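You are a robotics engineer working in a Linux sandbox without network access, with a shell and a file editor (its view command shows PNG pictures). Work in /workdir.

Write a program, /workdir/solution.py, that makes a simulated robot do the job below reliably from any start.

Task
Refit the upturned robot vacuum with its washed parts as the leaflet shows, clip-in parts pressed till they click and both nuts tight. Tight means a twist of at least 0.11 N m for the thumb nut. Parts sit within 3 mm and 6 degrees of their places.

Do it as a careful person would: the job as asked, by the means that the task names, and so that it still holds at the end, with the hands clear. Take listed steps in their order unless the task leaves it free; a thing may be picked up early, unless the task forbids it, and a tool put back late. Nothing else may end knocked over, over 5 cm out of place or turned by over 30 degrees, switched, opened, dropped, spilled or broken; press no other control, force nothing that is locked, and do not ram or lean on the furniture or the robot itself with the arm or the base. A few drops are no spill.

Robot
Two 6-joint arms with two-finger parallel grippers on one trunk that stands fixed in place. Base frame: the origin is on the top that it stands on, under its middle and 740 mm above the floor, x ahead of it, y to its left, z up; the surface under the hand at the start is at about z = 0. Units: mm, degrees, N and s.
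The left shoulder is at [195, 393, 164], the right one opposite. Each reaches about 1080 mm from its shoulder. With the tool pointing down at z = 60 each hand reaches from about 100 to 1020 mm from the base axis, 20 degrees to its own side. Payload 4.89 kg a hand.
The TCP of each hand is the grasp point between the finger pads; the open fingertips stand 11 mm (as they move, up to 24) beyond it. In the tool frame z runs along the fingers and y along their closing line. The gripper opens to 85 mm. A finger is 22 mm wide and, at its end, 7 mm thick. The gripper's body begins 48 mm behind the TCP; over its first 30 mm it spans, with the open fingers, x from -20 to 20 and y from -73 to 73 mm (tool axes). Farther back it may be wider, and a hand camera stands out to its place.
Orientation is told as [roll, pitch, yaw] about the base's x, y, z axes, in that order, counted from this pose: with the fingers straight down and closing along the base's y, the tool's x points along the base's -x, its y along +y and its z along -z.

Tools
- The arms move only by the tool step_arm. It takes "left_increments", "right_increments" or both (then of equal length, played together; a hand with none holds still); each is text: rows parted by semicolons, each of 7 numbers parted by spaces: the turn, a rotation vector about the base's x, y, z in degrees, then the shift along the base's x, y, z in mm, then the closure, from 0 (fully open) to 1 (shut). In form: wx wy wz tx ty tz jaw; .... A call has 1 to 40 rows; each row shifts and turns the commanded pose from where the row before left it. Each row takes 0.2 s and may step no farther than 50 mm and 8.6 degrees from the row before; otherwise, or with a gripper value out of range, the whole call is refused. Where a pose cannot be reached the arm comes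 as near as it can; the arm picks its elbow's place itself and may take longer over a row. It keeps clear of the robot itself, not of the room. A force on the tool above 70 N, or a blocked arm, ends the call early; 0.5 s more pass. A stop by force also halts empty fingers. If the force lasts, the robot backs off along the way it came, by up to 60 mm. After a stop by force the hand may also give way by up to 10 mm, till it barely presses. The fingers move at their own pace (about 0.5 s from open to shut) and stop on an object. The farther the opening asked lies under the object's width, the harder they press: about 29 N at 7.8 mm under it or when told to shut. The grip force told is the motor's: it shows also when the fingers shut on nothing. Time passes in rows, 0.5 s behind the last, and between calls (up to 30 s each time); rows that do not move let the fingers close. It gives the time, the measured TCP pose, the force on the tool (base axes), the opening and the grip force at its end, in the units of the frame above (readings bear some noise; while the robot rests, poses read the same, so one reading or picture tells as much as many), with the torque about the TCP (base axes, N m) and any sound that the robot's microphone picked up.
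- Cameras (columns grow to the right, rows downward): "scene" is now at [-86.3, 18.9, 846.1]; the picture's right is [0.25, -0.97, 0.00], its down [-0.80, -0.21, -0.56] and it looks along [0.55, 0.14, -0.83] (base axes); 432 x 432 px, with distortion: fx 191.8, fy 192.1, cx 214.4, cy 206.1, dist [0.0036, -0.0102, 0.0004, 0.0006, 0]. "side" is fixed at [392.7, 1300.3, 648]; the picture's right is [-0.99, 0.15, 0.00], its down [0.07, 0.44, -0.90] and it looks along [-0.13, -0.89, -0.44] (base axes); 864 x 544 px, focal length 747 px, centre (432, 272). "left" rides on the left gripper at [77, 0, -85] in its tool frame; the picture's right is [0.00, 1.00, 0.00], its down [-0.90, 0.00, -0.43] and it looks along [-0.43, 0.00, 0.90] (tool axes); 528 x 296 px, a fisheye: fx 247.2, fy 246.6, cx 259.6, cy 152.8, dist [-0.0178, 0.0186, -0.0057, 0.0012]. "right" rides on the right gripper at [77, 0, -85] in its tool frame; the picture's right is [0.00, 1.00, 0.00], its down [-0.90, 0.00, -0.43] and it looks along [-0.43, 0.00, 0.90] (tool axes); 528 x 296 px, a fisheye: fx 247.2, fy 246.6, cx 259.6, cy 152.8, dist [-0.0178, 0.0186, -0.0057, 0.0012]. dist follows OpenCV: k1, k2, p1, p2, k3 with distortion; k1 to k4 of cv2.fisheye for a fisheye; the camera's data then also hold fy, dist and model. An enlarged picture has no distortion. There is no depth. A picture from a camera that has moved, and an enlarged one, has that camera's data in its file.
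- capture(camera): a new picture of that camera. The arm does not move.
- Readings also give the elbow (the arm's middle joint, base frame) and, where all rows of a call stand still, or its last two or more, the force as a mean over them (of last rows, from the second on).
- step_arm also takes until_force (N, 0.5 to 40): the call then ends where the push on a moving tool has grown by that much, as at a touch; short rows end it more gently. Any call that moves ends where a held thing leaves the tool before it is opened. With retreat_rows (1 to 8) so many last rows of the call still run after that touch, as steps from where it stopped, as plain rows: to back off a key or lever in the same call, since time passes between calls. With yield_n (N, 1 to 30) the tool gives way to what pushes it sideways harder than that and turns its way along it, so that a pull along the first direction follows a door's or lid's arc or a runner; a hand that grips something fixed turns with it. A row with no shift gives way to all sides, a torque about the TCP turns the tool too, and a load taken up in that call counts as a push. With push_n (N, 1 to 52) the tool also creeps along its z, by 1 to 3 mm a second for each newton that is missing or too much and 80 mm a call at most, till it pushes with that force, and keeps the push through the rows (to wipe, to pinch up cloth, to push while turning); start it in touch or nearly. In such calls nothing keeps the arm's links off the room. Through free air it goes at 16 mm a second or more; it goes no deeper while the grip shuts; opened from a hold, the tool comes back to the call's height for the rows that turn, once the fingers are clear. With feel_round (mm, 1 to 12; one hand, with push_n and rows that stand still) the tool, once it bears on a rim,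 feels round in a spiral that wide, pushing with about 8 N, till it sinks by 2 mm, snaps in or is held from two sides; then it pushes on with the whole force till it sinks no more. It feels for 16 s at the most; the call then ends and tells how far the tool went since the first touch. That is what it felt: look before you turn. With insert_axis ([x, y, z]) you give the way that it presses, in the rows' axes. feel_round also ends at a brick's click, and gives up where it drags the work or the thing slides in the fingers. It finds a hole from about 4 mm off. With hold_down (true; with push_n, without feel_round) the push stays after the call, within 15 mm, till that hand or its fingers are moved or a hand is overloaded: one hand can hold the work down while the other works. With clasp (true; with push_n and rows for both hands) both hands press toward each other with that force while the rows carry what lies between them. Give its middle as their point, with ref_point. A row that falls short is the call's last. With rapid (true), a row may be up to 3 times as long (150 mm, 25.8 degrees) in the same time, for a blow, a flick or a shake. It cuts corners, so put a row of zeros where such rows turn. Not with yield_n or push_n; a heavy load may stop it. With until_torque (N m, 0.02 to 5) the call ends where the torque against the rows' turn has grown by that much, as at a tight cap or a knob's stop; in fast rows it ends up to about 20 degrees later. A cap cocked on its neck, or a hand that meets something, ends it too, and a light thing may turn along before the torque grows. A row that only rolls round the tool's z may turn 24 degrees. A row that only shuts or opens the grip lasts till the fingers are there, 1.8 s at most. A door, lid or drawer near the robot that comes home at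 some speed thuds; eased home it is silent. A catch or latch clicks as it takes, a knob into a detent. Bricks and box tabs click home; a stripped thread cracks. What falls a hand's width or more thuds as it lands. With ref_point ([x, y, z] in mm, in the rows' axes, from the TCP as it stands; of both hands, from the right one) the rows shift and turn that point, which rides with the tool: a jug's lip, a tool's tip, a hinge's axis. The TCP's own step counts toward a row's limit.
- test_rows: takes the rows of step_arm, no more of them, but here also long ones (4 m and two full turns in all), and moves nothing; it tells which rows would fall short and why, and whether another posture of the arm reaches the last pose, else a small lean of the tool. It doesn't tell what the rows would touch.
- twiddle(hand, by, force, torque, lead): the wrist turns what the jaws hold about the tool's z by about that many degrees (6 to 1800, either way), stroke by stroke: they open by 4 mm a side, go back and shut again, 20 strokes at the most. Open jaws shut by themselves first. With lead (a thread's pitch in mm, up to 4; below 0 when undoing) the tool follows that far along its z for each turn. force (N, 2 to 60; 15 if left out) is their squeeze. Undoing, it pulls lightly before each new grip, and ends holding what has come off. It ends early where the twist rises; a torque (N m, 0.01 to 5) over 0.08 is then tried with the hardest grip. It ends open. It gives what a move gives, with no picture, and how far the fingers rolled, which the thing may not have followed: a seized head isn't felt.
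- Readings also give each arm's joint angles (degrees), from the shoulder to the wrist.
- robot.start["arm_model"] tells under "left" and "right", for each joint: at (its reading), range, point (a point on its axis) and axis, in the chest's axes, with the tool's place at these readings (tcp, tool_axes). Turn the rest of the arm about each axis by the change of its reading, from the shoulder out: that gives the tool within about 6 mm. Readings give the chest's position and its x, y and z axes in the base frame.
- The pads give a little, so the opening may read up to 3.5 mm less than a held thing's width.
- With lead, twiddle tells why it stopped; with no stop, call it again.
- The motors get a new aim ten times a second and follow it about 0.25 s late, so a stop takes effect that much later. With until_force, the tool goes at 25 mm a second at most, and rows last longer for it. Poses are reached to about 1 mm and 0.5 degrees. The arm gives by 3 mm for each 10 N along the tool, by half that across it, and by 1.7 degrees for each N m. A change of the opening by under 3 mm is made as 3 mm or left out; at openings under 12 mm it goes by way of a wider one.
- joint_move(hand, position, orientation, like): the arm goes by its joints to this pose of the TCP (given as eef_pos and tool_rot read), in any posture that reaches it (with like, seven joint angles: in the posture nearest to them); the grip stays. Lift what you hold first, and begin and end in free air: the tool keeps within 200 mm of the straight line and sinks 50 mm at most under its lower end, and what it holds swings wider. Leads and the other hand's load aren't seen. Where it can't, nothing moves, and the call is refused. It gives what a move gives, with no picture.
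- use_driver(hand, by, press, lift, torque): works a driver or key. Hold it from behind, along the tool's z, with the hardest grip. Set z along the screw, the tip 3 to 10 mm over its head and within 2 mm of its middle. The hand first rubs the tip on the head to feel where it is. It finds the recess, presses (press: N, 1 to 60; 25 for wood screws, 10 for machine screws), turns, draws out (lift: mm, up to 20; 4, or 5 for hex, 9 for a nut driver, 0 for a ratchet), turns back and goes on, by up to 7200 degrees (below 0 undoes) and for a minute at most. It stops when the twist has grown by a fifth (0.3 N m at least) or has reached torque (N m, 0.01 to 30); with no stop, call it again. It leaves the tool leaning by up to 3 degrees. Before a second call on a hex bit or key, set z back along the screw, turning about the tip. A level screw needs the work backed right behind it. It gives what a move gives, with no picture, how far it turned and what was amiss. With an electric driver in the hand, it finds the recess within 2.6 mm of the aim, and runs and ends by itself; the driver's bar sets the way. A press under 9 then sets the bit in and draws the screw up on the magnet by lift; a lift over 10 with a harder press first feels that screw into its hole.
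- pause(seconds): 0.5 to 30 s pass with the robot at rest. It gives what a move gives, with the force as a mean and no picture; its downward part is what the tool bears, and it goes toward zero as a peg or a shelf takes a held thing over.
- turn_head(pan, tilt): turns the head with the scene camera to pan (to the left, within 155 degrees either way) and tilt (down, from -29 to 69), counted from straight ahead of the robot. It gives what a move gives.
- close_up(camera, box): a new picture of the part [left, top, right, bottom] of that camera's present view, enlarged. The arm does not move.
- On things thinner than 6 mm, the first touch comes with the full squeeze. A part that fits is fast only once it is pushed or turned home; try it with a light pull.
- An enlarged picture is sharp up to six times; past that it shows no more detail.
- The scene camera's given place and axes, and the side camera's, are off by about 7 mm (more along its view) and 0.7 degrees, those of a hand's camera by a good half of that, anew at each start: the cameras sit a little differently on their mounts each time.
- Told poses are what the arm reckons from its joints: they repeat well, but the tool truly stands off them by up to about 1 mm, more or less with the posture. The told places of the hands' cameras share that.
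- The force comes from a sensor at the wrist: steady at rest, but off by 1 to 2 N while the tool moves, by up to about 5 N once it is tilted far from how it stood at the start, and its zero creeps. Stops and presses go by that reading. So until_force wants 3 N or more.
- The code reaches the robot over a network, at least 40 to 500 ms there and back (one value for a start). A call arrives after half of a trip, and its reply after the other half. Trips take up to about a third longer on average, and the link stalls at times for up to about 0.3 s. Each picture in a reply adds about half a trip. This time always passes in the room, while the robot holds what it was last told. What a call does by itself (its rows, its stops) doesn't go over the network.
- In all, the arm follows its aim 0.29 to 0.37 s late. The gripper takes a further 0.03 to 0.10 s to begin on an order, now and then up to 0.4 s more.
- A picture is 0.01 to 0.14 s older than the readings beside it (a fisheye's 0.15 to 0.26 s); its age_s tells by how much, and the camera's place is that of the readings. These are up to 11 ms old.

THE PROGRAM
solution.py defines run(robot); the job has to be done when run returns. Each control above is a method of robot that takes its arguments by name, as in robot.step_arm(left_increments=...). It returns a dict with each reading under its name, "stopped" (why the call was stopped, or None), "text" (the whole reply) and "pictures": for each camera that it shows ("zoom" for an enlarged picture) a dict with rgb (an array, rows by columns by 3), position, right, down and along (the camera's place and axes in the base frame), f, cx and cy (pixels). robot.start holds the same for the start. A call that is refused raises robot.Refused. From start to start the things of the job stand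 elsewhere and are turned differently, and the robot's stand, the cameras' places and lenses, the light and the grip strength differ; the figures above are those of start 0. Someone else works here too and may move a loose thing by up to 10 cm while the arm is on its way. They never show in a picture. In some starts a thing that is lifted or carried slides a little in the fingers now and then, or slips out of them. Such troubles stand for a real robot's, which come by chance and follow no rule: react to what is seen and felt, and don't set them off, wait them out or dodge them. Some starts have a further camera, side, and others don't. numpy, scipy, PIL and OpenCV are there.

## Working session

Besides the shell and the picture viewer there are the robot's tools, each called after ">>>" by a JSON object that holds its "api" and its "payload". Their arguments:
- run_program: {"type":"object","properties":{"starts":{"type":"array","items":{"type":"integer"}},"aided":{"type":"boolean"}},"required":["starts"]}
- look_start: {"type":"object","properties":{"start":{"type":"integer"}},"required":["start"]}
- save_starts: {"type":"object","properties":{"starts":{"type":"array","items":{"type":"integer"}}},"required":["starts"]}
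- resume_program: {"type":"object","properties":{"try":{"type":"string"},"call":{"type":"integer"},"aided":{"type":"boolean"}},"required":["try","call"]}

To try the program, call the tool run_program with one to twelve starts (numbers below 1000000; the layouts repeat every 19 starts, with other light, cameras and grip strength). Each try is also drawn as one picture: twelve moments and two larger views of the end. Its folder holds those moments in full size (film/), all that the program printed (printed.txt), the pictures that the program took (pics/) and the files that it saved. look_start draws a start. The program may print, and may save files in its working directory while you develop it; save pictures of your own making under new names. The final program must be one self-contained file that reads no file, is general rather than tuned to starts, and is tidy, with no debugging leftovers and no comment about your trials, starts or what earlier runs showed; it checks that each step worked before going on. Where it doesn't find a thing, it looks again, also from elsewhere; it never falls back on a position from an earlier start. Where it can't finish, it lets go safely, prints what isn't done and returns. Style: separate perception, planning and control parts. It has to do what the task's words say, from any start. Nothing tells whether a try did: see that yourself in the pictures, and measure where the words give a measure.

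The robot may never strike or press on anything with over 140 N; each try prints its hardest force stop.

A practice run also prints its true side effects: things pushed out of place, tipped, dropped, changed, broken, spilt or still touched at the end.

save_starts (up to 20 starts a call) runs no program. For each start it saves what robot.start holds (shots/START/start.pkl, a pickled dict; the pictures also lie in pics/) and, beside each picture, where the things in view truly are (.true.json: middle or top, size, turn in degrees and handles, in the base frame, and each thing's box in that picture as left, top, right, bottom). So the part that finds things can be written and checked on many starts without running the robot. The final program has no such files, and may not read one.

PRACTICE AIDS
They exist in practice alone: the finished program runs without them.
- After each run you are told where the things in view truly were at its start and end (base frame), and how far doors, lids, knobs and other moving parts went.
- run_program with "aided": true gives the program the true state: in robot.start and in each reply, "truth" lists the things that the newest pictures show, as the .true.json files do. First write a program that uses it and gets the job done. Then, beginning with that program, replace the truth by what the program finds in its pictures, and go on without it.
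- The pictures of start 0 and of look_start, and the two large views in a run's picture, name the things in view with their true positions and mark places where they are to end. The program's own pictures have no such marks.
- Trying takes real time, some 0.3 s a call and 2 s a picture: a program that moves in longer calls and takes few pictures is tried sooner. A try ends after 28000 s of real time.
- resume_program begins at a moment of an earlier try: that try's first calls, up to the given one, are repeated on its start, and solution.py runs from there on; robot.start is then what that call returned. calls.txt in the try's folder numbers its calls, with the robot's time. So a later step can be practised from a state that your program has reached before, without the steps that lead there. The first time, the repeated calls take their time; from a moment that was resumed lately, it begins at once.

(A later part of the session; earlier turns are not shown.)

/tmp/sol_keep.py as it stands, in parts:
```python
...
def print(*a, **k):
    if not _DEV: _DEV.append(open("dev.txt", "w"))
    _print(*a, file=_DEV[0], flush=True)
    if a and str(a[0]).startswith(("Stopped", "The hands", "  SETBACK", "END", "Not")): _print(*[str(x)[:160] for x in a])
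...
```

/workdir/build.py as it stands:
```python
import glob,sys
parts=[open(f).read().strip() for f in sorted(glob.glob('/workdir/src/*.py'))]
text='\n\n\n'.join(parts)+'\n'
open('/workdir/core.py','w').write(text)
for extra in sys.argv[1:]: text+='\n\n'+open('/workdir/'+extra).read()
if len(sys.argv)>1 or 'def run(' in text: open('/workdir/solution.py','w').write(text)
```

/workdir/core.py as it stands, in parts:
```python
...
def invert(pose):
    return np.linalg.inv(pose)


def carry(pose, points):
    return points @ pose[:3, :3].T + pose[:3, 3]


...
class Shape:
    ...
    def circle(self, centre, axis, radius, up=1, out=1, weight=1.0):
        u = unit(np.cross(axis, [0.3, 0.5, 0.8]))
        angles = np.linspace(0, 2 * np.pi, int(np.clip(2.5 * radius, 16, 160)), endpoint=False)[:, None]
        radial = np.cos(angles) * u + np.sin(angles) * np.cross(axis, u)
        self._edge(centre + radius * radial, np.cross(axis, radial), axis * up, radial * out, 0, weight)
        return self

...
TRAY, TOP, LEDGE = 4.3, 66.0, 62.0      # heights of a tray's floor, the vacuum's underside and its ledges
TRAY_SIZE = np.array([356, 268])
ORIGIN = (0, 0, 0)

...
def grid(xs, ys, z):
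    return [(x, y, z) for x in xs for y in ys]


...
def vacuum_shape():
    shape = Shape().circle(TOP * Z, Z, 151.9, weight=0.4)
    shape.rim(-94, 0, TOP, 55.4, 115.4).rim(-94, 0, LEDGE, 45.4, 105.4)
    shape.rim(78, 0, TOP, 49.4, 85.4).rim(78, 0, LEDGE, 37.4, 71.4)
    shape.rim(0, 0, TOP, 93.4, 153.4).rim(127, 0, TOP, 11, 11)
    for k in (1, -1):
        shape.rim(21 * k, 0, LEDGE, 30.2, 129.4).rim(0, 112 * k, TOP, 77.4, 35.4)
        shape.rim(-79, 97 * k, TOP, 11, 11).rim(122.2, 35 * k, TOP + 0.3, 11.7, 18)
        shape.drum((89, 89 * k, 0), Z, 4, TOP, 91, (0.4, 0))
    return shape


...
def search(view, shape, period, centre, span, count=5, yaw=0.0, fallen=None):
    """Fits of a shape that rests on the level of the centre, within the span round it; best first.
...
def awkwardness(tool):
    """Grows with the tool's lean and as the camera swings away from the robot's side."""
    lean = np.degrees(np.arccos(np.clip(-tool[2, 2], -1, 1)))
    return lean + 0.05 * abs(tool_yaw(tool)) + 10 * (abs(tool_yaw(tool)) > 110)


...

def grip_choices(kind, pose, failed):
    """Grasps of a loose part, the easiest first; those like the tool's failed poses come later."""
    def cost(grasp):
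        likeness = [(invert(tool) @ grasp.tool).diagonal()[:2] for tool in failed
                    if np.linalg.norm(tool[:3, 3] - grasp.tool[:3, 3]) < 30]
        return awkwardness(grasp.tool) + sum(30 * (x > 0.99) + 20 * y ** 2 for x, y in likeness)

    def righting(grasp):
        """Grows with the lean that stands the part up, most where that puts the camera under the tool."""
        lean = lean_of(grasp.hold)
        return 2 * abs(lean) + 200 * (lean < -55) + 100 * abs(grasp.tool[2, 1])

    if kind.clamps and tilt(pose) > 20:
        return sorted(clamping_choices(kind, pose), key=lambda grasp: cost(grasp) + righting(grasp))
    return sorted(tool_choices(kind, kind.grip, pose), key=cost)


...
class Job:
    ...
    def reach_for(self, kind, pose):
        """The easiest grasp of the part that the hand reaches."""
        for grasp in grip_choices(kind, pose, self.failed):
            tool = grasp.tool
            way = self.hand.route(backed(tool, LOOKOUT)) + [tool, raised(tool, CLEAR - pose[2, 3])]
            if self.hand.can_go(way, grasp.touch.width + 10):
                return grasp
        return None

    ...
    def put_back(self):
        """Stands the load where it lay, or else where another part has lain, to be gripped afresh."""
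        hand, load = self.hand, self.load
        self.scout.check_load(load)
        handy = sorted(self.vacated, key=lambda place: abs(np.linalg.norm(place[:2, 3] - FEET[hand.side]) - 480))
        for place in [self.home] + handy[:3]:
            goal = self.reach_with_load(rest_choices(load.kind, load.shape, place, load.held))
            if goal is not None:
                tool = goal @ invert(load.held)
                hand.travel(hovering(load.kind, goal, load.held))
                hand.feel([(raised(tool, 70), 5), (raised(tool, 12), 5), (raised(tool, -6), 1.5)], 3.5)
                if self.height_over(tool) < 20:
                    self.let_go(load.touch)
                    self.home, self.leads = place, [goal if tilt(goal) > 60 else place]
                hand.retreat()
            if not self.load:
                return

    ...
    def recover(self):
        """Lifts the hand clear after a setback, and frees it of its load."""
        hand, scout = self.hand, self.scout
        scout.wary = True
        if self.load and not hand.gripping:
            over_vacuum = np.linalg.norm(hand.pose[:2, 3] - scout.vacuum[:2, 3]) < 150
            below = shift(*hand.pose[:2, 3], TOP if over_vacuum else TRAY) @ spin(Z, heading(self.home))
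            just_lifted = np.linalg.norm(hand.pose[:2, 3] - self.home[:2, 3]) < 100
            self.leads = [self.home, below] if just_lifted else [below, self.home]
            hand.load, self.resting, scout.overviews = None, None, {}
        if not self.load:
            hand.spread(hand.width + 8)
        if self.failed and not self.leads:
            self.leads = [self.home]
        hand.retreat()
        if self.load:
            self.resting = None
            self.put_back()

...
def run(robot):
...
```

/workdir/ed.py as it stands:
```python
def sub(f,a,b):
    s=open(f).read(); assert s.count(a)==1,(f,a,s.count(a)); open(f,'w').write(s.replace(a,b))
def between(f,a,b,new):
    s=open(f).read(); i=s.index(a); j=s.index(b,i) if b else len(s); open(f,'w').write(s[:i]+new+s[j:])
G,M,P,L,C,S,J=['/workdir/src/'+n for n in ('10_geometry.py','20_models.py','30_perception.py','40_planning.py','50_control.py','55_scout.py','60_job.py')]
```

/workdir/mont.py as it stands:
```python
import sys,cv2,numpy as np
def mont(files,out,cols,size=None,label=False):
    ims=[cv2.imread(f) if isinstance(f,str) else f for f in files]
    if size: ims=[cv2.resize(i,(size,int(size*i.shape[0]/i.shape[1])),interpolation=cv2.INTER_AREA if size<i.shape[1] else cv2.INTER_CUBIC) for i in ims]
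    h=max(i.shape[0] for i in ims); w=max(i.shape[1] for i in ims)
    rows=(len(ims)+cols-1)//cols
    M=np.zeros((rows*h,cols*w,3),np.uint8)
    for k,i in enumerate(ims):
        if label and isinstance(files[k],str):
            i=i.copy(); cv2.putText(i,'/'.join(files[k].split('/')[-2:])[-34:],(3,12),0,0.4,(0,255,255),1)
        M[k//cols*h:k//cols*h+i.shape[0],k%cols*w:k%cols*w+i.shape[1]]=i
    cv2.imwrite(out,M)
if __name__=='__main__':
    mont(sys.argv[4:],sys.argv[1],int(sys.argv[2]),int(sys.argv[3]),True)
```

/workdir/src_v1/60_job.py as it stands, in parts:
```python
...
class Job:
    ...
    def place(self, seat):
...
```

```bash
cd /workdir && cut -c1-150 runs/036_start62/dev.txt | sed -n 14,140p
```

```text
   slide [ 0.17  0.45  0.1  -0.   -0.01 -0.01] width 24.0 
  [6] anchor [359.5 100.    0.3  -0.4] tilt 0.0 s0.93 n305 c0.80
    feel 6 True #31 [ 0.2  0.4 -0.2  0.2  0.3  0.2] [-0.6, 0.1, 0.0] 24.0
  lower -> True
  SETBACK in tighten #31: the thumb nut is upside down and slides along its stud
  RECOVER [448.1 188.8 107.1 179.8] t=1074.5
  [7] trouble [0. 0. 0. 0.] tilt 0.0 s0.00 n0 c1.00
  PUT BACK
  [8] held thumb nut [449.3 188.9 123.7 179.8] tilt 179.6 s0.97 n21 c0.72
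   slide [ 0.04  0.09  0.03 -0.    0.01 -0.  ] width 24.0 
    feel 3.5 True #37 [-145.2   86.1  -58.6    0.1  -25.1   -0. ] [-0.7, 3.8, -1.5] 24.0
  [9] put back [0. 0. 0. 0.] tilt 0.0 s0.00 n0 c1.00
== thumb nut (89, 89, 80.5) #42 t=1093
  [10] spot thumb nut [357.6 269.7  -0.3   0. ] tilt 0.0 s0.89 n49 c0.49
  [11] spot thumb nut [359.1 269.3  -0.2   0. ] tilt 0.0 s0.97 n52 c0.42
  grip by right yaw -30 lean 0 #50
    feel 5 True #51 [-0.1  0.8 63.8 -0.3  0.1 -0. ] [-0.7, 0.0, 0.1] 34.8
  GRIP FAILED #52 [-0.  -0.3 72.1 -0.3  0.1 -0. ] [-0.8, 0.3, -1.2] 34.8
  [12] MISSED thumb nut [399.5 216.5  15.9  23.5] tilt 179.1 s0.54 n22 c0.92
  [13] rough thumb nut [ 329.8 -424.6    4.4   -0. ] tilt 0.0 s0.46 n25 c0.87
  survey left ((array([55.,  0.,  0.]), 370),) #57
  [14] rough thumb nut [362.5 267.3   4.4  -0. ] tilt 0.0 s0.61 n29 c0.72
  [15] spot thumb nut [375.9 289.3  10.9  88. ] tilt 114.7 s0.80 n32 c0.54
  [16] MISSED thumb nut [403.7 210.7  12.9 148.7] tilt 174.2 s0.78 n33 c0.61
  [17] rough thumb nut [ 329.8 -424.6    4.4   -0. ] tilt 0.0 s0.46 n25 c0.87
  survey left ((array([55.,  0.,  0.]), 370),) #71
  [18] rough thumb nut [359.6 270.4   4.3   0. ] tilt 0.0 s0.69 n32 c0.65
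  survey right ((array([55.,  0.,  0.]), 370),) #76
  [19] rough thumb nut [ 436.5 -447.2    4.4   -0. ] tilt 0.0 s0.61 n33 c0.54
  survey left ((array([-60.,  -0.,  -0.]), 270),) #79
  [20] rough thumb nut [ 436.5 -447.2    4.4   -0. ] tilt 0.0 s0.61 n33 c0.54
  survey right ((array([-60.,  -0.,  -0.]), 270),) #84
  [21] rough thumb nut [ 326.6 -218.7    4.2    0. ] tilt 0.0 s0.61 n31 c0.12
  survey left ((array([130.,   0.,   0.]), 270),) #87
  [22] rough thumb nut [360.7 269.4   4.1   0. ] tilt 0.0 s0.78 n43 c0.54
  survey right ((array([130.,   0.,   0.]), 270),) #94
  [23] rough thumb nut [360.7 269.4   4.1   0. ] tilt 0.0 s0.78 n43 c0.54
  [24] spot thumb nut [351.3 275.7   9.1  95.8] tilt 65.6 s0.87 n35 c0.57
  [25] MISSED thumb nut [ 334.   268.2   14.5 -101.7] tilt 175.1 s0.74 n31 c0.47
  [26] rough thumb nut [ 379.9 -399.3    4.4   -0. ] tilt 0.0 s0.56 n31 c0.53
  survey left ((array([55.,  0.,  0.]), 370),) #107
  [27] rough thumb nut [ 379.9 -399.3    4.4   -0. ] tilt 0.0 s0.56 n31 c0.53
  survey right ((array([55.,  0.,  0.]), 370),) #112
  [28] rough thumb nut [ 437.5 -448.8    4.3   -0. ] tilt 0.0 s0.57 n31 c0.58
  survey left ((array([-60.,  -0.,  -0.]), 270),) #115
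  [29] rough thumb nut [ 437.5 -448.8    4.3   -0. ] tilt 0.0 s0.57 n31 c0.58
  survey right ((array([-60.,  -0.,  -0.]), 270),) #120
  [30] rough thumb nut [ 326.3 -218.5    4.2    0. ] tilt 0.0 s0.69 n35 c0.11
  survey left ((array([130.,   0.,   0.]), 270),) #123
  [31] rough thumb nut [361.  269.6   3.9   0. ] tilt 0.0 s0.81 n45 c0.51
  survey right ((array([130.,   0.,   0.]), 270),) #131
  [32] rough thumb nut [ 379.9 -399.5    4.3    0. ] tilt 0.0 s0.60 n33 c0.55
  [33] spot thumb nut [ 332.1 -351.9   17.9   97.2] tilt 102.2 s0.84 n34 c0.86
  [34] spot thumb nut [ 330.7 -430.9   12.  -115.9] tilt 107.6 s0.88 n29 c0.80
  [35] MISSED thumb nut [ 327.1 -436.3    9.4 -133. ] tilt 174.1 s0.50 n21 c0.87
  SETBACK in take #147: the thumb nut could not be gripped
  RECOVER [ 336.8 -416.6   97.7   65.1] t=1282.6
  [36] trouble [0. 0. 0. 0.] tilt 0.0 s0.00 n0 c1.00
== thumb nut (89, 89, 80.5) #150 t=1292
  [37] MISSED thumb nut [331.7 271.5  13.5 163.9] tilt 172.1 s0.52 n22 c0.92
  [38] rough thumb nut [361.  269.6   3.9   0. ] tilt 0.0 s0.81 n45 c0.51
  survey left ((array([55.,  0.,  0.]), 370),) #154
  [39] rough thumb nut [ 439.9 -446.3    4.3    0. ] tilt 0.0 s0.41 n23 c0.63
  survey right ((array([55.,  0.,  0.]), 370),) #159
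  [40] rough thumb nut [ 329.4 -425.2    4.3   -0. ] tilt 0.0 s0.45 n25 c0.89
  survey left ((array([-60.,  -0.,  -0.]), 270),) #162
  [41] rough thumb nut [ 329.4 -425.2    4.3   -0. ] tilt 0.0 s0.45 n25 c0.89
  survey right ((array([-60.,  -0.,  -0.]), 270),) #166
  [42] rough thumb nut [ 327.4 -217.6    4.1    0. ] tilt 0.0 s0.63 n32 c0.13
  survey left ((array([130.,   0.,   0.]), 270),) #169
  [43] rough thumb nut [360.8 269.5   3.9   0. ] tilt 0.0 s0.82 n45 c0.51
  survey right ((array([130.,   0.,   0.]), 270),) #176
  [44] rough thumb nut [ 439.1 -450.5    4.2    0. ] tilt 0.0 s0.50 n28 c0.65
  [45] MISSED thumb nut [ 344.8 -322.2   10.8 -117.1] tilt 176.2 s0.53 n22 c0.40
  [46] rough thumb nut [ 439.1 -450.5    4.2    0. ] tilt 0.0 s0.50 n28 c0.65
  survey left ((array([55.,  0.,  0.]), 370),) #183
  [47] rough thumb nut [ 439.1 -450.5    4.2    0. ] tilt 0.0 s0.50 n28 c0.65
  survey right ((array([55.,  0.,  0.]), 370),) #188
  [48] rough thumb nut [ 437.3 -448.6    4.2    0. ] tilt 0.0 s0.58 n32 c0.57
  survey left ((array([-60.,  -0.,  -0.]), 270),) #191
  [49] rough thumb nut [ 437.3 -448.6    4.2    0. ] tilt 0.0 s0.58 n32 c0.57
  survey right ((array([-60.,  -0.,  -0.]), 270),) #195
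  [50] rough thumb nut [ 326.3 -218.6    4.1    0. ] tilt 0.0 s0.74 n37 c0.11
  survey left ((array([130.,   0.,   0.]), 270),) #198
  [51] rough thumb nut [361.  269.4   3.9   0. ] tilt 0.0 s0.79 n43 c0.52
  survey right ((array([130.,   0.,   0.]), 270),) #205
  [52] rough thumb nut [ 439.8 -448.1    4.3   -0. ] tilt 0.0 s0.48 n27 c0.64
  [53] spot thumb nut [ 356.5 -352.9   14.5   90.3] tilt 116.2 s0.85 n35 c0.74
  [54] MISSED thumb nut [ 389.5 -360.8   11.6  -54.8] tilt 175.5 s0.63 n21 c0.26
  [55] rough thumb nut [361.  269.4   3.9   0. ] tilt 0.0 s0.79 n43 c0.52
  survey left ((array([55.,  0.,  0.]), 370),) #216
  [56] rough thumb nut [ 546.1 -138.3    4.3    0. ] tilt 0.0 s0.56 n19 c0.65
  survey right ((array([55.,  0.,  0.]), 370),) #221
  [57] rough thumb nut [ 151.9 -391.4    4.3   -0. ] tilt 0.0 s0.49 n28 c0.63
  survey left ((array([-60.,  -0.,  -0.]), 270),) #224
  [58] rough thumb nut [ 151.9 -391.4    4.3   -0. ] tilt 0.0 s0.49 n28 c0.63
  survey right ((array([-60.,  -0.,  -0.]), 270),) #228
  [59] rough thumb nut [ 326.  -218.4    4.1    0. ] tilt 0.0 s0.82 n41 c0.11
  survey left ((array([130.,   0.,   0.]), 270),) #231
  [60] rough thumb nut [360.9 268.9   4.2   0. ] tilt 0.0 s0.64 n35 c0.53
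  survey right ((array([130.,   0.,   0.]), 270),) #238
  [61] rough thumb nut [ 380.  -398.9    4.3   -0. ] tilt 0.0 s0.64 n35 c0.57
  SETBACK in take #271: no hand reaches the thumb nut
  RECOVER [ 397.8 -448.2  328.  -179.9] t=1477.7
  [62] trouble [0. 0. 0. 0.] tilt 0.0 s0.00 n0 c1.00
== thumb nut (89, 89, 80.5) #273 t=1482
  [63] spot thumb nut [295.8 258.9  14.7 -64.7] tilt 62.3 s0.82 n34 c0.82
  [64] MISSED thumb nut [268.7 212.4  12.  -23.5] tilt 179.9 s1.00 n5 c0.84
  [65] rough thumb nut [ 380.  -398.9    4.3   -0. ] tilt 0.0 s0.64 n35 c0.57
  survey left ((array([55.,  0.,  0.]), 370),) #281
  [66] rough thumb nut [ 380.  -398.9    4.3   -0. ] tilt 0.0 s0.64 n35 c0.57
  survey right ((array([55.,  0.,  0.]), 370),) #286
  [67] rough thumb nut [ 437.7 -448.6    4.2    0. ] tilt 0.0 s0.61 n33 c0.55
  survey left ((array([-60.,  -0.,  -0.]), 270),) #289
  [68] rough thumb nut [ 437.7 -448.6    4.2    0. ] tilt 0.0 s0.61 n33 c0.55
  survey right ((array([-60.,  -0.,  -0.]), 270),) #293
  [69] rough thumb nut [ 326.4 -218.5    4.2    0. ] tilt 0.0 s0.85 n43 c0.11
  survey left ((array([130.,   0.,   0.]), 270),) #296
  [70] rough thumb nut [ 326.4 -218.5    4.2    0. ] tilt 0.0 s0.85 n43 c0.11
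  survey right ((array([130.,   0.,   0.]), 270),) #303
  [71] rough thumb nut [ 381.  -398.2    4.3    0. ] tilt 0.0 s0.52 n29 c0.64
  [72] spot thumb nut [ 326.6 -350.9   14.2   96.9] tilt 102.9 s0.83 n34 c0.82
  [73] spot thumb nut [ 330.7 -430.7   13.9 -115.4] tilt 107.7 s0.83 n34 c0.84
  [74] MISSED thumb nut [ 281.5 -417.3    9.6   85.4] tilt 170.3 s0.69 n29 c0.60
  [75] rough thumb nut [304.7 -77.9   4.3  -0. ] tilt 0.0 s0.42 n24 c0.49
  survey left ((array([55.,  0.,  0.]), 370),) #318
  [76] rough thumb nut [304.7 -77.9   4.3  -0. ] tilt 0.0 s0.42 n24 c0.49
```

```bash
cd /workdir && python3 - <<'E'
import glob,re,numpy as np
n=0
for f in sorted(glob.glob('/workdir/runs/0[12]*/dev.txt')+glob.glob('/workdir/runs/03[01]*/dev.txt')):
    t=open(f).read(); 
    if 'mount' not in t: continue
    n+=1
    vac=[float(x) for x in re.search(r'vacuum \[(.*?)\] strays',t).group(1).split()]
    for m in re.finditer(r'SETBACK in \w+ #\d+: the (.*?) slipped.*\n  RECOVER \[(.*?)\]',t):
        rest=t[m.end():]
        g=re.search(r'gripped '+m.group(1)+r' \[(.*?)\] tilt (\S+)',rest)
        p=np.array([float(x) for x in m.group(2).split()])
        if g:
            q=np.array([float(x) for x in g.group(1).split()])
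            print(f[14:-8],m.group(1),'hand r=%.0f z=%.0f'%(np.hypot(*(p[:2]-vac[:2])),p[2]),'| regrip r=%.0f z=%.0f tilt %s'%(np.hypot(*(q[:2]-vac[:2])),q[2],g.group(2)), re.search(r'END.*',t).group(0) if 'END' in t else '')
        else: print(f[14:-8],m.group(1),'hand r=%.0f z=%.0f'%(np.hypot(*(p[:2]-vac[:2])),p[2]),'never')
print(n)
E
```

```text
020_start24 battery pack hand r=387 z=175 | regrip r=406 z=4 tilt 0.2 END fitted 20 t=1583
020_start32 drive module hand r=212 z=165 | regrip r=333 z=5 tilt 0.1 END fitted 6 t=3427
023_start3 battery pack hand r=402 z=161 | regrip r=411 z=4 tilt 0.4 END fitted 1 t=327
023_start3 battery cover hand r=416 z=126 | regrip r=412 z=4 tilt 0.0 END fitted 1 t=327
023_start3 battery cover hand r=81 z=138 never
023_start3 green roller hand r=359 z=132 | regrip r=367 z=4 tilt 0.1 END fitted 1 t=327
023_start3 orange roller hand r=354 z=132 | regrip r=373 z=4 tilt 0.1 END fitted 1 t=327
023_start3 roller guard hand r=310 z=128 | regrip r=393 z=4 tilt 0.2 END fitted 1 t=327
023_start3 drive module hand r=338 z=152 | regrip r=315 z=18 tilt 57.3 END fitted 1 t=327
023_start3 drive module hand r=237 z=152 | regrip r=246 z=4 tilt 0.0 END fitted 1 t=327
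023_start3 dust cup hand r=283 z=162 | regrip r=294 z=4 tilt 0.2 END fitted 1 t=327
023_start3 pleated filter hand r=354 z=151 | regrip r=330 z=5 tilt 0.2 END fitted 1 t=327
023_start3 foam filter hand r=270 z=151 | regrip r=244 z=4 tilt 0.3 END fitted 1 t=327
023_start3 dust lid hand r=404 z=124 | regrip r=410 z=4 tilt 0.2 END fitted 1 t=327
023_start3 castor hand r=332 z=141 | regrip r=334 z=4 tilt 0.3 END fitted 1 t=327
023_start3 side brush hand r=250 z=129 | regrip r=241 z=4 tilt 0.1 END fitted 1 t=327
023_start3 side brush hand r=270 z=129 | regrip r=272 z=4 tilt 0.2 END fitted 1 t=327
023_start3 side brush hand r=225 z=150 | regrip r=271 z=4 tilt 0.2 END fitted 1 t=327
023_start3 thumb nut hand r=269 z=125 | regrip r=222 z=4 tilt 0.1 END fitted 1 t=327
023_start3 thumb nut hand r=230 z=125 never
023_start3 mop disc hand r=243 z=150 | regrip r=344 z=38 tilt 177.9 END fitted 1 t=327
023_start3 mop disc hand r=402 z=150 never
023_start3 mop pad hand r=387 z=122 | regrip r=395 z=4 tilt 0.1 END fitted 1 t=327
023_start7 battery pack hand r=384 z=162 | regrip r=390 z=5 tilt 0.1 END fitted 9 t=960
023_start7 battery cover hand r=390 z=128 | regrip r=395 z=4 tilt 0.1 END fitted 9 t=960
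023_start7 green roller hand r=345 z=131 | regrip r=352 z=4 tilt 0.3 END fitted 9 t=960
023_start7 orange roller hand r=364 z=132 | regrip r=347 z=4 tilt 0.1 END fitted 9 t=960
023_start7 roller guard hand r=314 z=127 | regrip r=365 z=4 tilt 0.2 END fitted 9 t=960
023_start7 drive module hand r=284 z=152 | regrip r=283 z=5 tilt 0.2 END fitted 9 t=960
023_start7 drive module hand r=224 z=152 | regrip r=244 z=5 tilt 0.1 END fitted 9 t=960
023_start7 dust cup hand r=297 z=161 | regrip r=300 z=4 tilt 0.2 END fitted 9 t=960
023_start7 pleated filter hand r=324 z=151 | regrip r=338 z=4 tilt 0.3 END fitted 9 t=960
023_start7 foam filter hand r=223 z=151 never
023_start7 dust lid hand r=426 z=125 | regrip r=418 z=4 tilt 0.2 END fitted 9 t=960
023_start7 castor hand r=343 z=141 | regrip r=330 z=4 tilt 0.1 END fitted 9 t=960
023_start7 side brush hand r=256 z=129 | regrip r=260 z=4 tilt 0.2 END fitted 9 t=960
023_start7 side brush hand r=219 z=129 | regrip r=231 z=4 tilt 0.0 END fitted 9 t=960
023_start7 thumb nut hand r=211 z=125 | regrip r=209 z=4 tilt 0.2 END fitted 9 t=960
023_start7 thumb nut hand r=231 z=125 never
023_start7 mop disc hand r=427 z=149 | regrip r=418 z=20 tilt 0.2 END fitted 9 t=960
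023_start7 mop disc hand r=251 z=149 never
023_start7 mop pad hand r=303 z=122 | regrip r=313 z=5 tilt 0.3 END fitted 9 t=960
023_start7 mop pad hand r=380 z=121 | regrip r=388 z=4 tilt 0.1 END fitted 9 t=960
028_start1 pleated filter hand r=300 z=151 | regrip r=329 z=5 tilt 0.3 END fitted 4 t=931
028_start1 foam filter hand r=270 z=151 | regrip r=238 z=4 tilt 0.1 END fitted 4 t=931
028_start1 castor hand r=308 z=141 never
028_start1 mop disc hand r=246 z=150 | regrip r=228 z=38 tilt 179.3 END fitted 4 t=931
028_start1 mop disc hand r=269 z=121 | regrip r=394 z=4 tilt 0.0 END fitted 4 t=931
028_start1 mop disc hand r=259 z=135 | regrip r=253 z=6 tilt 36.6 END fitted 4 t=931
028_start12 pleated filter hand r=343 z=152 | regrip r=309 z=4 tilt 0.1 END fitted 4 t=975
028_start12 foam filter hand r=222 z=152 | regrip r=240 z=4 tilt 0.0 END fitted 4 t=975
028_start12 castor hand r=315 z=141 | regrip r=319 z=31 tilt 120.6 END fitted 4 t=975
028_start12 mop disc hand r=360 z=150 | regrip r=220 z=4 tilt 0.2 END fitted 4 t=975
028_start12 mop disc hand r=328 z=210 | regrip r=342 z=4 tilt 0.2 END fitted 4 t=975
028_start3 pleated filter hand r=315 z=152 | regrip r=338 z=4 tilt 0.0 END fitted 6 t=1029
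028_start3 foam filter hand r=232 z=152 | regrip r=253 z=4 tilt 0.1 END fitted 6 t=1029
028_start3 dust lid hand r=410 z=49 | regrip r=411 z=4 tilt 0.1 END fitted 6 t=1029
028_start3 castor hand r=343 z=141 | regrip r=389 z=17 tilt 89.0 END fitted 6 t=1029
028_start3 mop disc hand r=248 z=150 | regrip r=268 z=37 tilt 165.5 END fitted 6 t=1029
028_start7 pleated filter hand r=318 z=152 | regrip r=341 z=4 tilt 0.3 END fitted 4 t=494
028_start7 foam filter hand r=224 z=151 | regrip r=258 z=4 tilt 0.4 END fitted 4 t=494
028_start7 castor hand r=350 z=141 | regrip r=326 z=31 tilt 120.7 END fitted 4 t=494
028_start7 mop disc hand r=364 z=150 | regrip r=363 z=36 tilt 171.3 END fitted 4 t=494
028_start7 mop disc hand r=411 z=133 | regrip r=482 z=2 tilt 36.9 END fitted 4 t=494
029_start43 drive module hand r=67 z=168 | regrip r=147 z=66 tilt 0.1 END fitted 20 t=1473
031_start62 thumb nut hand r=205 z=140 | regrip r=220 z=4 tilt 0.1 END fitted 15 t=3112
031_start62 thumb nut hand r=127 z=143 | regrip r=267 z=4 tilt 0.1 END fitted 15 t=3112
031_start63 battery pack hand r=411 z=86 | regrip r=412 z=4 tilt 0.4 END fitted 20 t=1396
031_start63 mop pad hand r=224 z=138 | regrip r=292 z=5 tilt 0.1 END fitted 20 t=1396
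031_start64 drive module hand r=234 z=166 | regrip r=255 z=4 tilt 0.1 END fitted 20 t=1350
55
```

```bash
cd /workdir/runs/036_start62 && python3 ../../mont.py ../../m.png 4 400 n009.jpg n011.jpg n012.jpg n015.jpg n024.jpg n033.jpg n034.jpg n063.jpg
```

```text
(no output)
```

View /workdir/m.png

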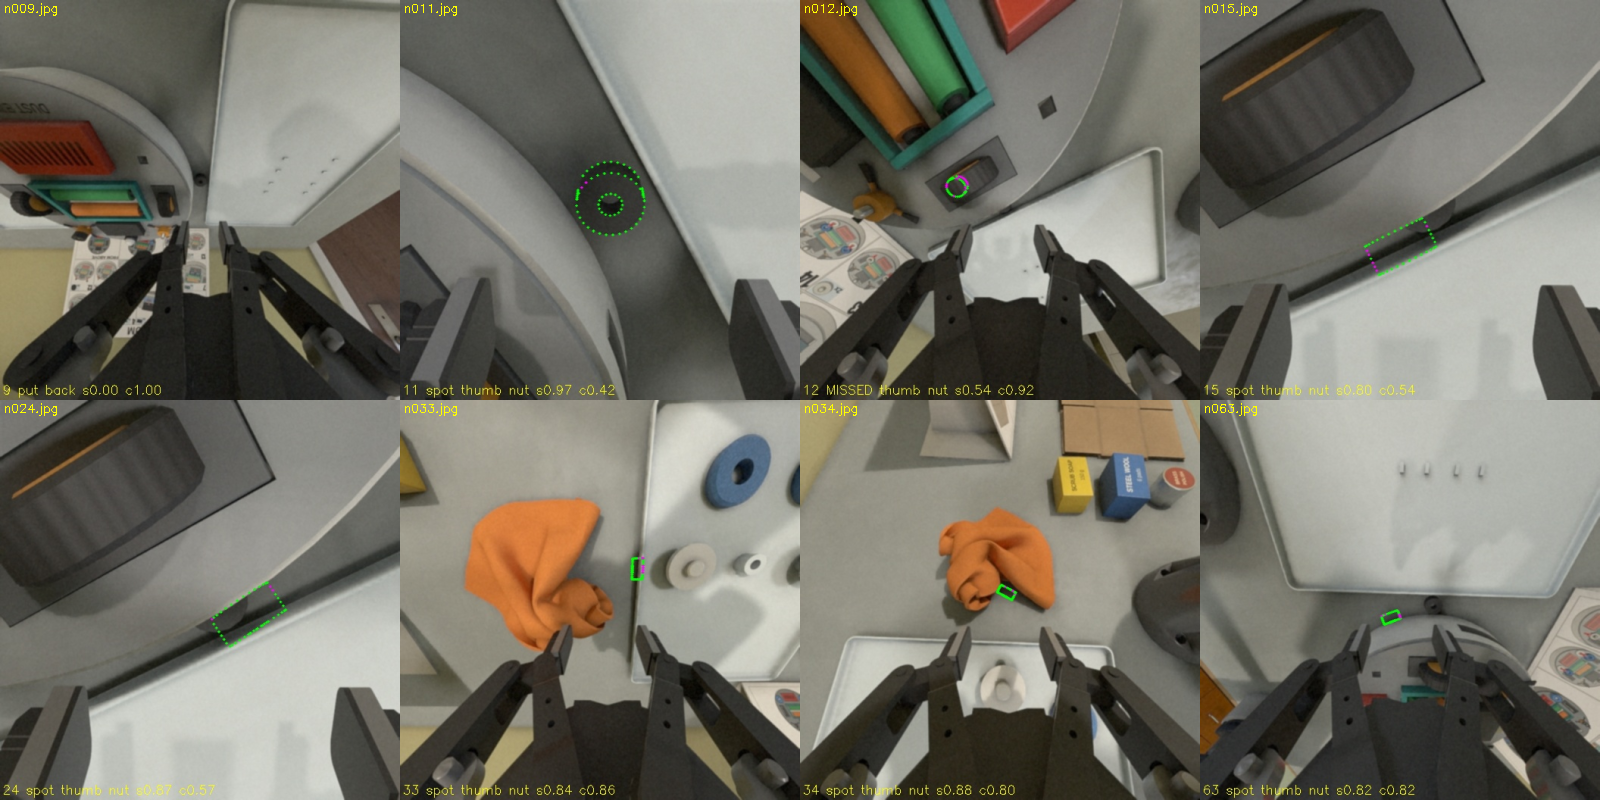

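```bash
cd /workdir && python3 - <<'E'
from ed import *
sub(L,'''def grip_choices(kind, pose, failed):''','''def crowding(grasp, vacuum):
    """Grows as the vacuum's wall stands in the way of the open fingers or of the camera's line of sight."""
    half = grasp.touch.width / 2 + 25
    points = carry(invert(vacuum) @ grasp.tool, np.array(grid((-20, 20), (-half, 0, half), -28) + [(40, 0, -28)]))
    return 3 * np.maximum(RADIUS - np.hypot(*points[:, :2].T), 0) @ (points[:, 2] < TOP + 10)


def grip_choices(kind, pose, failed, vacuum):''')
sub(L,"return awkwardness(grasp.tool) + sum(30 * (x > 0.99) + 20 * y ** 2 for x, y in likeness)","return awkwardness(grasp.tool) + crowding(grasp, vacuum) + sum(30 * (x > 0.99) + 20 * y ** 2 for x, y in likeness)")
sub(L,'''        return awkwardness(grasp.tool) + crowding(grasp, vacuum) + sum(30 * (x > 0.99) + 20 * y ** 2 for x, y in likeness)''','''        repeating = sum(30 * (x > 0.99) + 20 * y ** 2 for x, y in likeness)
        return awkwardness(grasp.tool) + crowding(grasp, vacuum) + repeating''')
sub(M,"TRAY_SIZE = np.array([356, 268])\n","RADIUS, TRAY_SIZE = 151.9, np.array([356, 268])     # of the vacuum, and of a tray's rim\n")
sub(M,"circle(TOP * Z, Z, 151.9,","circle(TOP * Z, Z, RADIUS,")
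sub(J,"grip_choices(kind, pose, self.failed)","grip_choices(kind, pose, self.failed, self.scout.vacuum)")
sub(J,"scout.vacuum[:2, 3]) < 150","scout.vacuum[:2, 3]) < RADIUS")
sub(J,'''        """Stands the load where it lay, or else where another part has lain, to be gripped afresh."""''','''        """Stands the load on a tray where it or another part has lain, to be gripped afresh."""''')
sub(J,"        for place in [self.home] + handy[:3]:","        for place in sorted([self.home] + handy[:3], key=lambda place: abs(place[2, 3] - TRAY) > 2):")
E
python3 build.py dev.py hooks.py resume.py
```

```text
(no output)
```

>>> {"api": "resume_program", "payload": {"try": "031_start62", "call": 445}}

```text
start 62: the program ran to its end; ended at 1418 s after 135 calls; force stops 2, the hardest at 70 N; side effects: none; picture: runs/037_start62/film.png
truly, at the start (base frame, mm): robot vacuum middle [360.0, 100.0, 46.0], turned -90.0 degrees; battery pack middle [263.0, 495.0, 28.0], turned -91.0 degrees; orange roller middle [379.0, 457.0, 18.0], turned -91.0 degrees; green roller middle [324.0, 458.0, 18.0], turned -91.0 degrees; side brush middle [474.0, 330.0, 11.0], turned -91.0 degrees; side brush middle [389.0, 332.0, 11.0], turned -91.0 degrees; dust cup middle [494.0, -152.0, 31.0], turned -88.0 degrees; foam filter middle [413.0, -130.0, 29.0], turned -88.0 degrees; pleated filter middle [416.0, -215.0, 29.0], turned -88.0 degrees; mop pad middle [237.0, -177.0, 10.0], turned -88.0 degrees; mop pad middle [241.0, -267.0, 10.0], turned -88.0 degrees; battery cover middle [205.0, 491.0, 12.0], turned -91.0 degrees; drive module middle [228.0, 401.0, 30.0], turned -91.0 degrees; drive module middle [226.0, 335.0, 30.0], turned -91.0 degrees; castor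 middle [326.0, -219.0, 24.0], turned -88.0 degrees; roller guard middle [462.0, 455.0, 11.0], turned -91.0 degrees
truly, at the end (base frame, mm): robot vacuum middle [359.0, 100.0, 46.0], turned -90.0 degrees; orange roller middle [380.0, 100.0, 63.0], turned -90.0 degrees; green roller middle [339.0, 101.0, 63.0], turned -90.0 degrees; side brush middle [456.0, 188.0, 73.0], turned -90.0 degrees; side brush middle [456.0, 11.0, 73.0], turned -90.0 degrees; mop pad middle [237.0, -177.0, 10.0], turned -88.0 degrees; mop pad middle [241.0, -267.0, 10.0], turned -88.0 degrees; battery cover middle [437.0, 99.0, 70.0], turned -90.0 degrees; drive module middle [359.0, -12.0, 66.0], turned -90.0 degrees; drive module middle [360.0, 212.0, 66.0], turned -90.0 degrees; castor middle [486.0, 99.0, 70.0], turned -88.0 degrees; roller guard middle [359.0, 100.0, 69.0], turned -90.0 degrees; thumb nut middle [448.0, 10.0, 87.0], turned -98.0 degrees; thumb nut middle [449.0, 188.0, 87.0], turned -75.0 degrees; filter lid middle [265.0, 100.0, 72.0], turned -90.0 degrees; mop disc middle [323.0, -139.0, 21.0], turned -88.0 degrees
  SETBACK in tighten #30: the thumb nut is upside down and slides along its stud
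  SETBACK in put_back #65: the right hand was stopped on its way
  SETBACK in put_back #80: the right hand was stopped on its way
END fitted 16 t=1413
```

```bash
cd /workdir && cut -c1-190 runs/037_start62/dev.txt | sed -n 3,140p; grep -A1 -E "^#(65|80) " runs/037_start62/log.txt | cut -c1-900
```

```text
== thumb nut (89, 89, 80.5) #8 t=1034
  [1] rough thumb nut [313.5 273.2   4.2   0. ] tilt 0.0 s0.81 n43 c0.60
  [2] spot thumb nut [312.4 272.9  -0.    0. ] tilt 0.0 s0.92 n50 c0.68
  grip by right yaw -60 lean 0 #12
    feel 5 True #13 [ 0.6  1.  11.1 -0.4  0.   0.3] [-1.0, -0.8, 0.1] 35.2
  GRIP FAILED #15 [ 0.4  0.4 71.5  0.1  0.3  0.3] [-0.6, 0.0, -1.2] 35.2
  [3] spot thumb nut [312.5 273.   -0.   -0. ] tilt 0.0 s0.88 n48 c0.56
  grip by right yaw -90 lean 0 #19
  [4] gripped thumb nut [312.7 272.9   0.  -89.8] tilt 0.0 s0.76 n24 c0.16
   width 24.0 grip 34.6 vs expected [-0.15 -0.26 -0.04  0.   -0.    0.  ]
  [5] held thumb nut [469.4 190.  131.7  -0.1] tilt 0.3 s0.88 n29 c0.43
   slide [ 0.09  0.36  0.06  0.01 -0.02 -0.01] width 24.0 
  [6] anchor [359.5  99.8   0.3  -0.4] tilt 0.0 s0.93 n306 c0.80
    feel 6 True #30 [ 0.   0.5 -0.3 -0.3  0.1  0.2] [0.1, 0.1, 0.8] 24.0
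  lower -> True
  SETBACK in tighten #30: the thumb nut is upside down and slides along its stud
  RECOVER [448.  188.8 106.8 179.8] t=1076.2
  [7] trouble [0. 0. 0. 0.] tilt 0.0 s0.00 n0 c1.00
  PUT BACK
  [8] held thumb nut [449.1 187.8 123.6  -0.2] tilt 179.7 s0.95 n21 c0.75
   slide [ 0.    0.01  0.   -0.   -0.   -0.  ] width 24.0 
    feel 3.5 True #37 [ -44.4 -317.3  -74.9   -0.1  -25.     0.6] [-0.4, -0.1, -0.2] 23.2
  [9] put back [0. 0. 0. 0.] tilt 0.0 s0.00 n0 c1.00
== thumb nut (89, 89, 80.5) #41 t=1098
  [10] spot thumb nut [ 414.4 -129.3    3.9    0. ] tilt 0.0 s0.90 n50 c0.58
  [11] spot thumb nut [ 414.8 -128.7    4.     0. ] tilt 0.0 s0.96 n53 c0.70
  grip by right yaw 90 lean 25 #48
  [12] gripped thumb nut [ 415.4 -128.7   16.4   90. ] tilt 179.8 s0.98 n20 c0.67
   width 23.2 grip 27.5 vs expected [-0.13 -0.06 -0.34 -0.16  0.02  0.08]
  PUT BACK
  [13] held thumb nut [ 415.4 -129.    36.9   90. ] tilt 179.8 s0.98 n21 c0.64
   slide [ 0.06  0.14  0.07 -0.01  0.03  0.01] width 23.2 
  STOPPED #57 stopped in row 16 (right hand): the arm was blocked (hand on something outside); the commanded pose is now the measured one
    feel 3.5 True #57 [ 20.6   7.6  54.6 -64.6  64.6 -71.9] [-0.6, 0.2, -2.3] 23.2
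  STOPPED #62 stopped in row 15 (right hand): the arm was blocked (hand on something outside); the commanded pose is now the measured one
    feel 3.5 True #62 [ 21.4   8.   56.9 -64.4  65.  -71.4] [-1.2, 0.2, -1.9] 23.2
  STOPPED #65 stopped in row 5 (right hand): the force on the tool passed its limit at 70 N (the readings are from after the stop); the commanded pose is now the measured one
  SETBACK in put_back #65: the right hand was stopped on its way
  RECOVER [ 479.2 -138.9  143.7 -178.8] t=1143.0
  [14] trouble [0. 0. 0. 0.] tilt 0.0 s0.00 n0 c1.00
  PUT BACK
  [15] held thumb nut [ 464.6 -138.6  135.     7.3] tilt 95.2 s0.91 n19 c0.37
   slide [ 0.6   0.27  0.4   0.01 -0.01 -0.  ] width 23.2 
  STOPPED #72 stopped in row 17 (right hand): the arm was blocked (hand on something outside); the commanded pose is now the measured one
    feel 3.5 True #72 [ 20.7   7.6  48.7 -64.3  64.9 -71.9] [-0.9, 0.6, -1.4] 23.2
  STOPPED #77 stopped in row 18 (right hand): the arm was blocked (hand on something outside); the commanded pose is now the measured one
    feel 3.5 True #77 [ 21.1   7.5  46.4 -64.3  65.2 -72. ] [-0.5, 0.8, -1.8] 23.2
  STOPPED #80 stopped in row 5 (right hand): the force on the tool passed its limit at 70 N (the readings are from after the stop); the commanded pose is now the measured one
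  SETBACK in put_back #80: the right hand was stopped on its way
  RECOVER [ 480.2 -139.4  142.8  180. ] t=1165.6
  [16] trouble [0. 0. 0. 0.] tilt 0.0 s0.00 n0 c1.00
  PUT BACK
  [17] held thumb nut [ 464.8 -139.4  134.     1.8] tilt 95.4 s1.00 n20 c0.41
   slide [ 1.08 -0.02  1.08 -0.05  0.17  0.02] width 23.2 SLID
    feel 3.5 True #86 [ 19.8   6.   -6.1 -65.4  65.2 -71.5] [-0.7, 0.6, -0.9] 23.2
  [18] put back [0. 0. 0. 0.] tilt 0.0 s0.00 n0 c1.00
== thumb nut (89, 89, 80.5) #90 t=1184
  [19] spot thumb nut [ 422.2 -129.9   15.9   12.5] tilt 91.9 s0.95 n53 c0.30
  grip by right yaw 0 lean 22 #94
  [20] gripped thumb nut [ 422.  -129.4   16.3    0.2] tilt 91.0 s0.97 n28 c0.25
   width 23.2 grip 27.5 vs expected [ 0.    0.19 -0.38  0.02  0.81  0.05]
  PUT BACK
  [21] held thumb nut [ 421.5 -129.7   36.2    0.7] tilt 91.0 s0.97 n27 c0.34
   slide [ 0.07 -0.17  0.04  0.    0.03  0.03] width 23.2 
    feel 3.5 True #102 [16.3  0.2 -2.2 -0.4 62.1 -0.3] [-1.3, 0.7, -0.2] 23.2
  [22] put back [0. 0. 0. 0.] tilt 0.0 s0.00 n0 c1.00
  [23] spot thumb nut [ 414.2 -130.     4.1    0. ] tilt 0.0 s0.94 n51 c0.54
  grip by right yaw -0 lean 0 #110
  [24] gripped thumb nut [ 414.5 -129.1    4.1 -180. ] tilt 0.4 s0.93 n30 c0.21
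   width 23.2 grip 27.6 vs expected [-0.24  0.19  0.01  0.    0.   -0.  ]
  [25] held thumb nut [469.1 188.2 131.9 179.5] tilt 0.1 s0.94 n29 c0.46
   slide [ 0.02 -0.36  0.06  0.02  0.03 -0.  ] width 23.2 
  [26] anchor [359.8  99.8   0.2  -0.4] tilt 0.0 s0.94 n310 c0.80
    feel 6 True #122 [ 0.3 -0.2  7.4  0.1  0.1 -0.1] [-0.9, 0.4, -0.5] 23.2
  lower -> True
    twiddle None #123 [  -0.9   -0.5    4.6    0.1   -1.  -100. ] [-0.6, 0.4, -0.8] 35.2
    twiddle None #124 [ -0.8   0.3   0.8   0.   -0.9 -99.8] [-0.9, 0.4, -0.6] 35.2
  STOPPED #125 the twist at the wrist rose to the torque asked for
    twiddle the twist at the wrist rose to the torque asked for #125 [-1.   0.3 -0.6 -0.5 -0.2 39.6] [-0.9, 0.8, -0.4] 35.2
    feel 6 True #130 [-0.1 -0.  10.  -0.  -0.1 -0.1] [-1.1, 0.6, 1.3] 10.4
  pushed to -0.1
END fitted 16 t=1413
#65 step_arm {'right_increments': '6 rows .. 0 0.0 -0.0 0.812; 0.0 -0.0 0.0 -0.0 0.0 -0.0 0.812'}
   -> time: 1143.0 | right_eef_pos: [479.2, -138.9, 143.7] | right_tool_rot: [1.3, 59.8, 1.2] | right_wrist_force: [-0.7, 0.3, -1.8] | right_wrist_torque: [-0.02, 0.14, 0.0] | right_grip_width: 23.2 | right_grip_force: 27.1 | right_joint angles: [12.8, 37.8, 0.0, 74.4, 53.1, 78.7, 5.9] | right_elbow: [313.1, -354.9, 499.8] | right joints allow a turn about the tool's z of: [170.0, -180.0] | the right wrist leant on something, up to 109 N | hardest press of base, trunk or arm so far: 120 N | stops so far: 3, the hardest at 70 N | stopped in row 5 (right hand): the force on the tool passed its limit at 70 N (the readings are from after the stop); the commanded pose is now the measured one
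--
#80 step_arm {'right_increments': '6 rows .. -0.0 0.0 0.812; -0.0 -0.0 -0.0 -0.0 -0.0 0.0 0.812'}
   -> time: 1165.6 | right_eef_pos: [480.2, -139.4, 142.8] | right_tool_rot: [0.4, 59.4, 0.0] | right_wrist_force: [-0.7, 0.5, -2.1] | right_wrist_torque: [-0.05, 0.18, 0.01] | right_grip_width: 23.2 | right_grip_force: 27.3 | right_joint angles: [12.7, 37.8, 0.0, 74.6, 53.5, 78.7, 6.5] | right_elbow: [311.9, -355.8, 500.0] | right joints allow a turn about the tool's z of: [160.0, -180.0] | the right wrist leant on something, up to 118 N | hardest press of base, trunk or arm so far: 120 N | stops so far: 6, the hardest at 70 N | stopped in row 5 (right hand): the force on the tool passed its limit at 70 N (the readings are from after the stop); the commanded pose is now the measured one
```

```bash
cd /workdir && ls shots | tr '\n' ' '; ls shots/62/pics; python3 - <<'E'
import glob
from mont import mont
fs=sorted(glob.glob('shots/*/pics/*side.png'))
print(len(fs))
import subprocess
subprocess.run(['python3','mont.py','m.png','3','640']+['shots/62/pics/000_scene.png']+fs[:8])
E
```

```text
0 1 10 11 12 13 14 15 16 17 18 2 20 3 32 4 5 6 62 7 8 9 000_left.json
000_left.png
000_left.true.json
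000_right.json
000_right.png
000_right.true.json
000_scene.json
000_scene.png
000_scene.true.json
000_side.json
000_side.png
000_side.true.json
22
```

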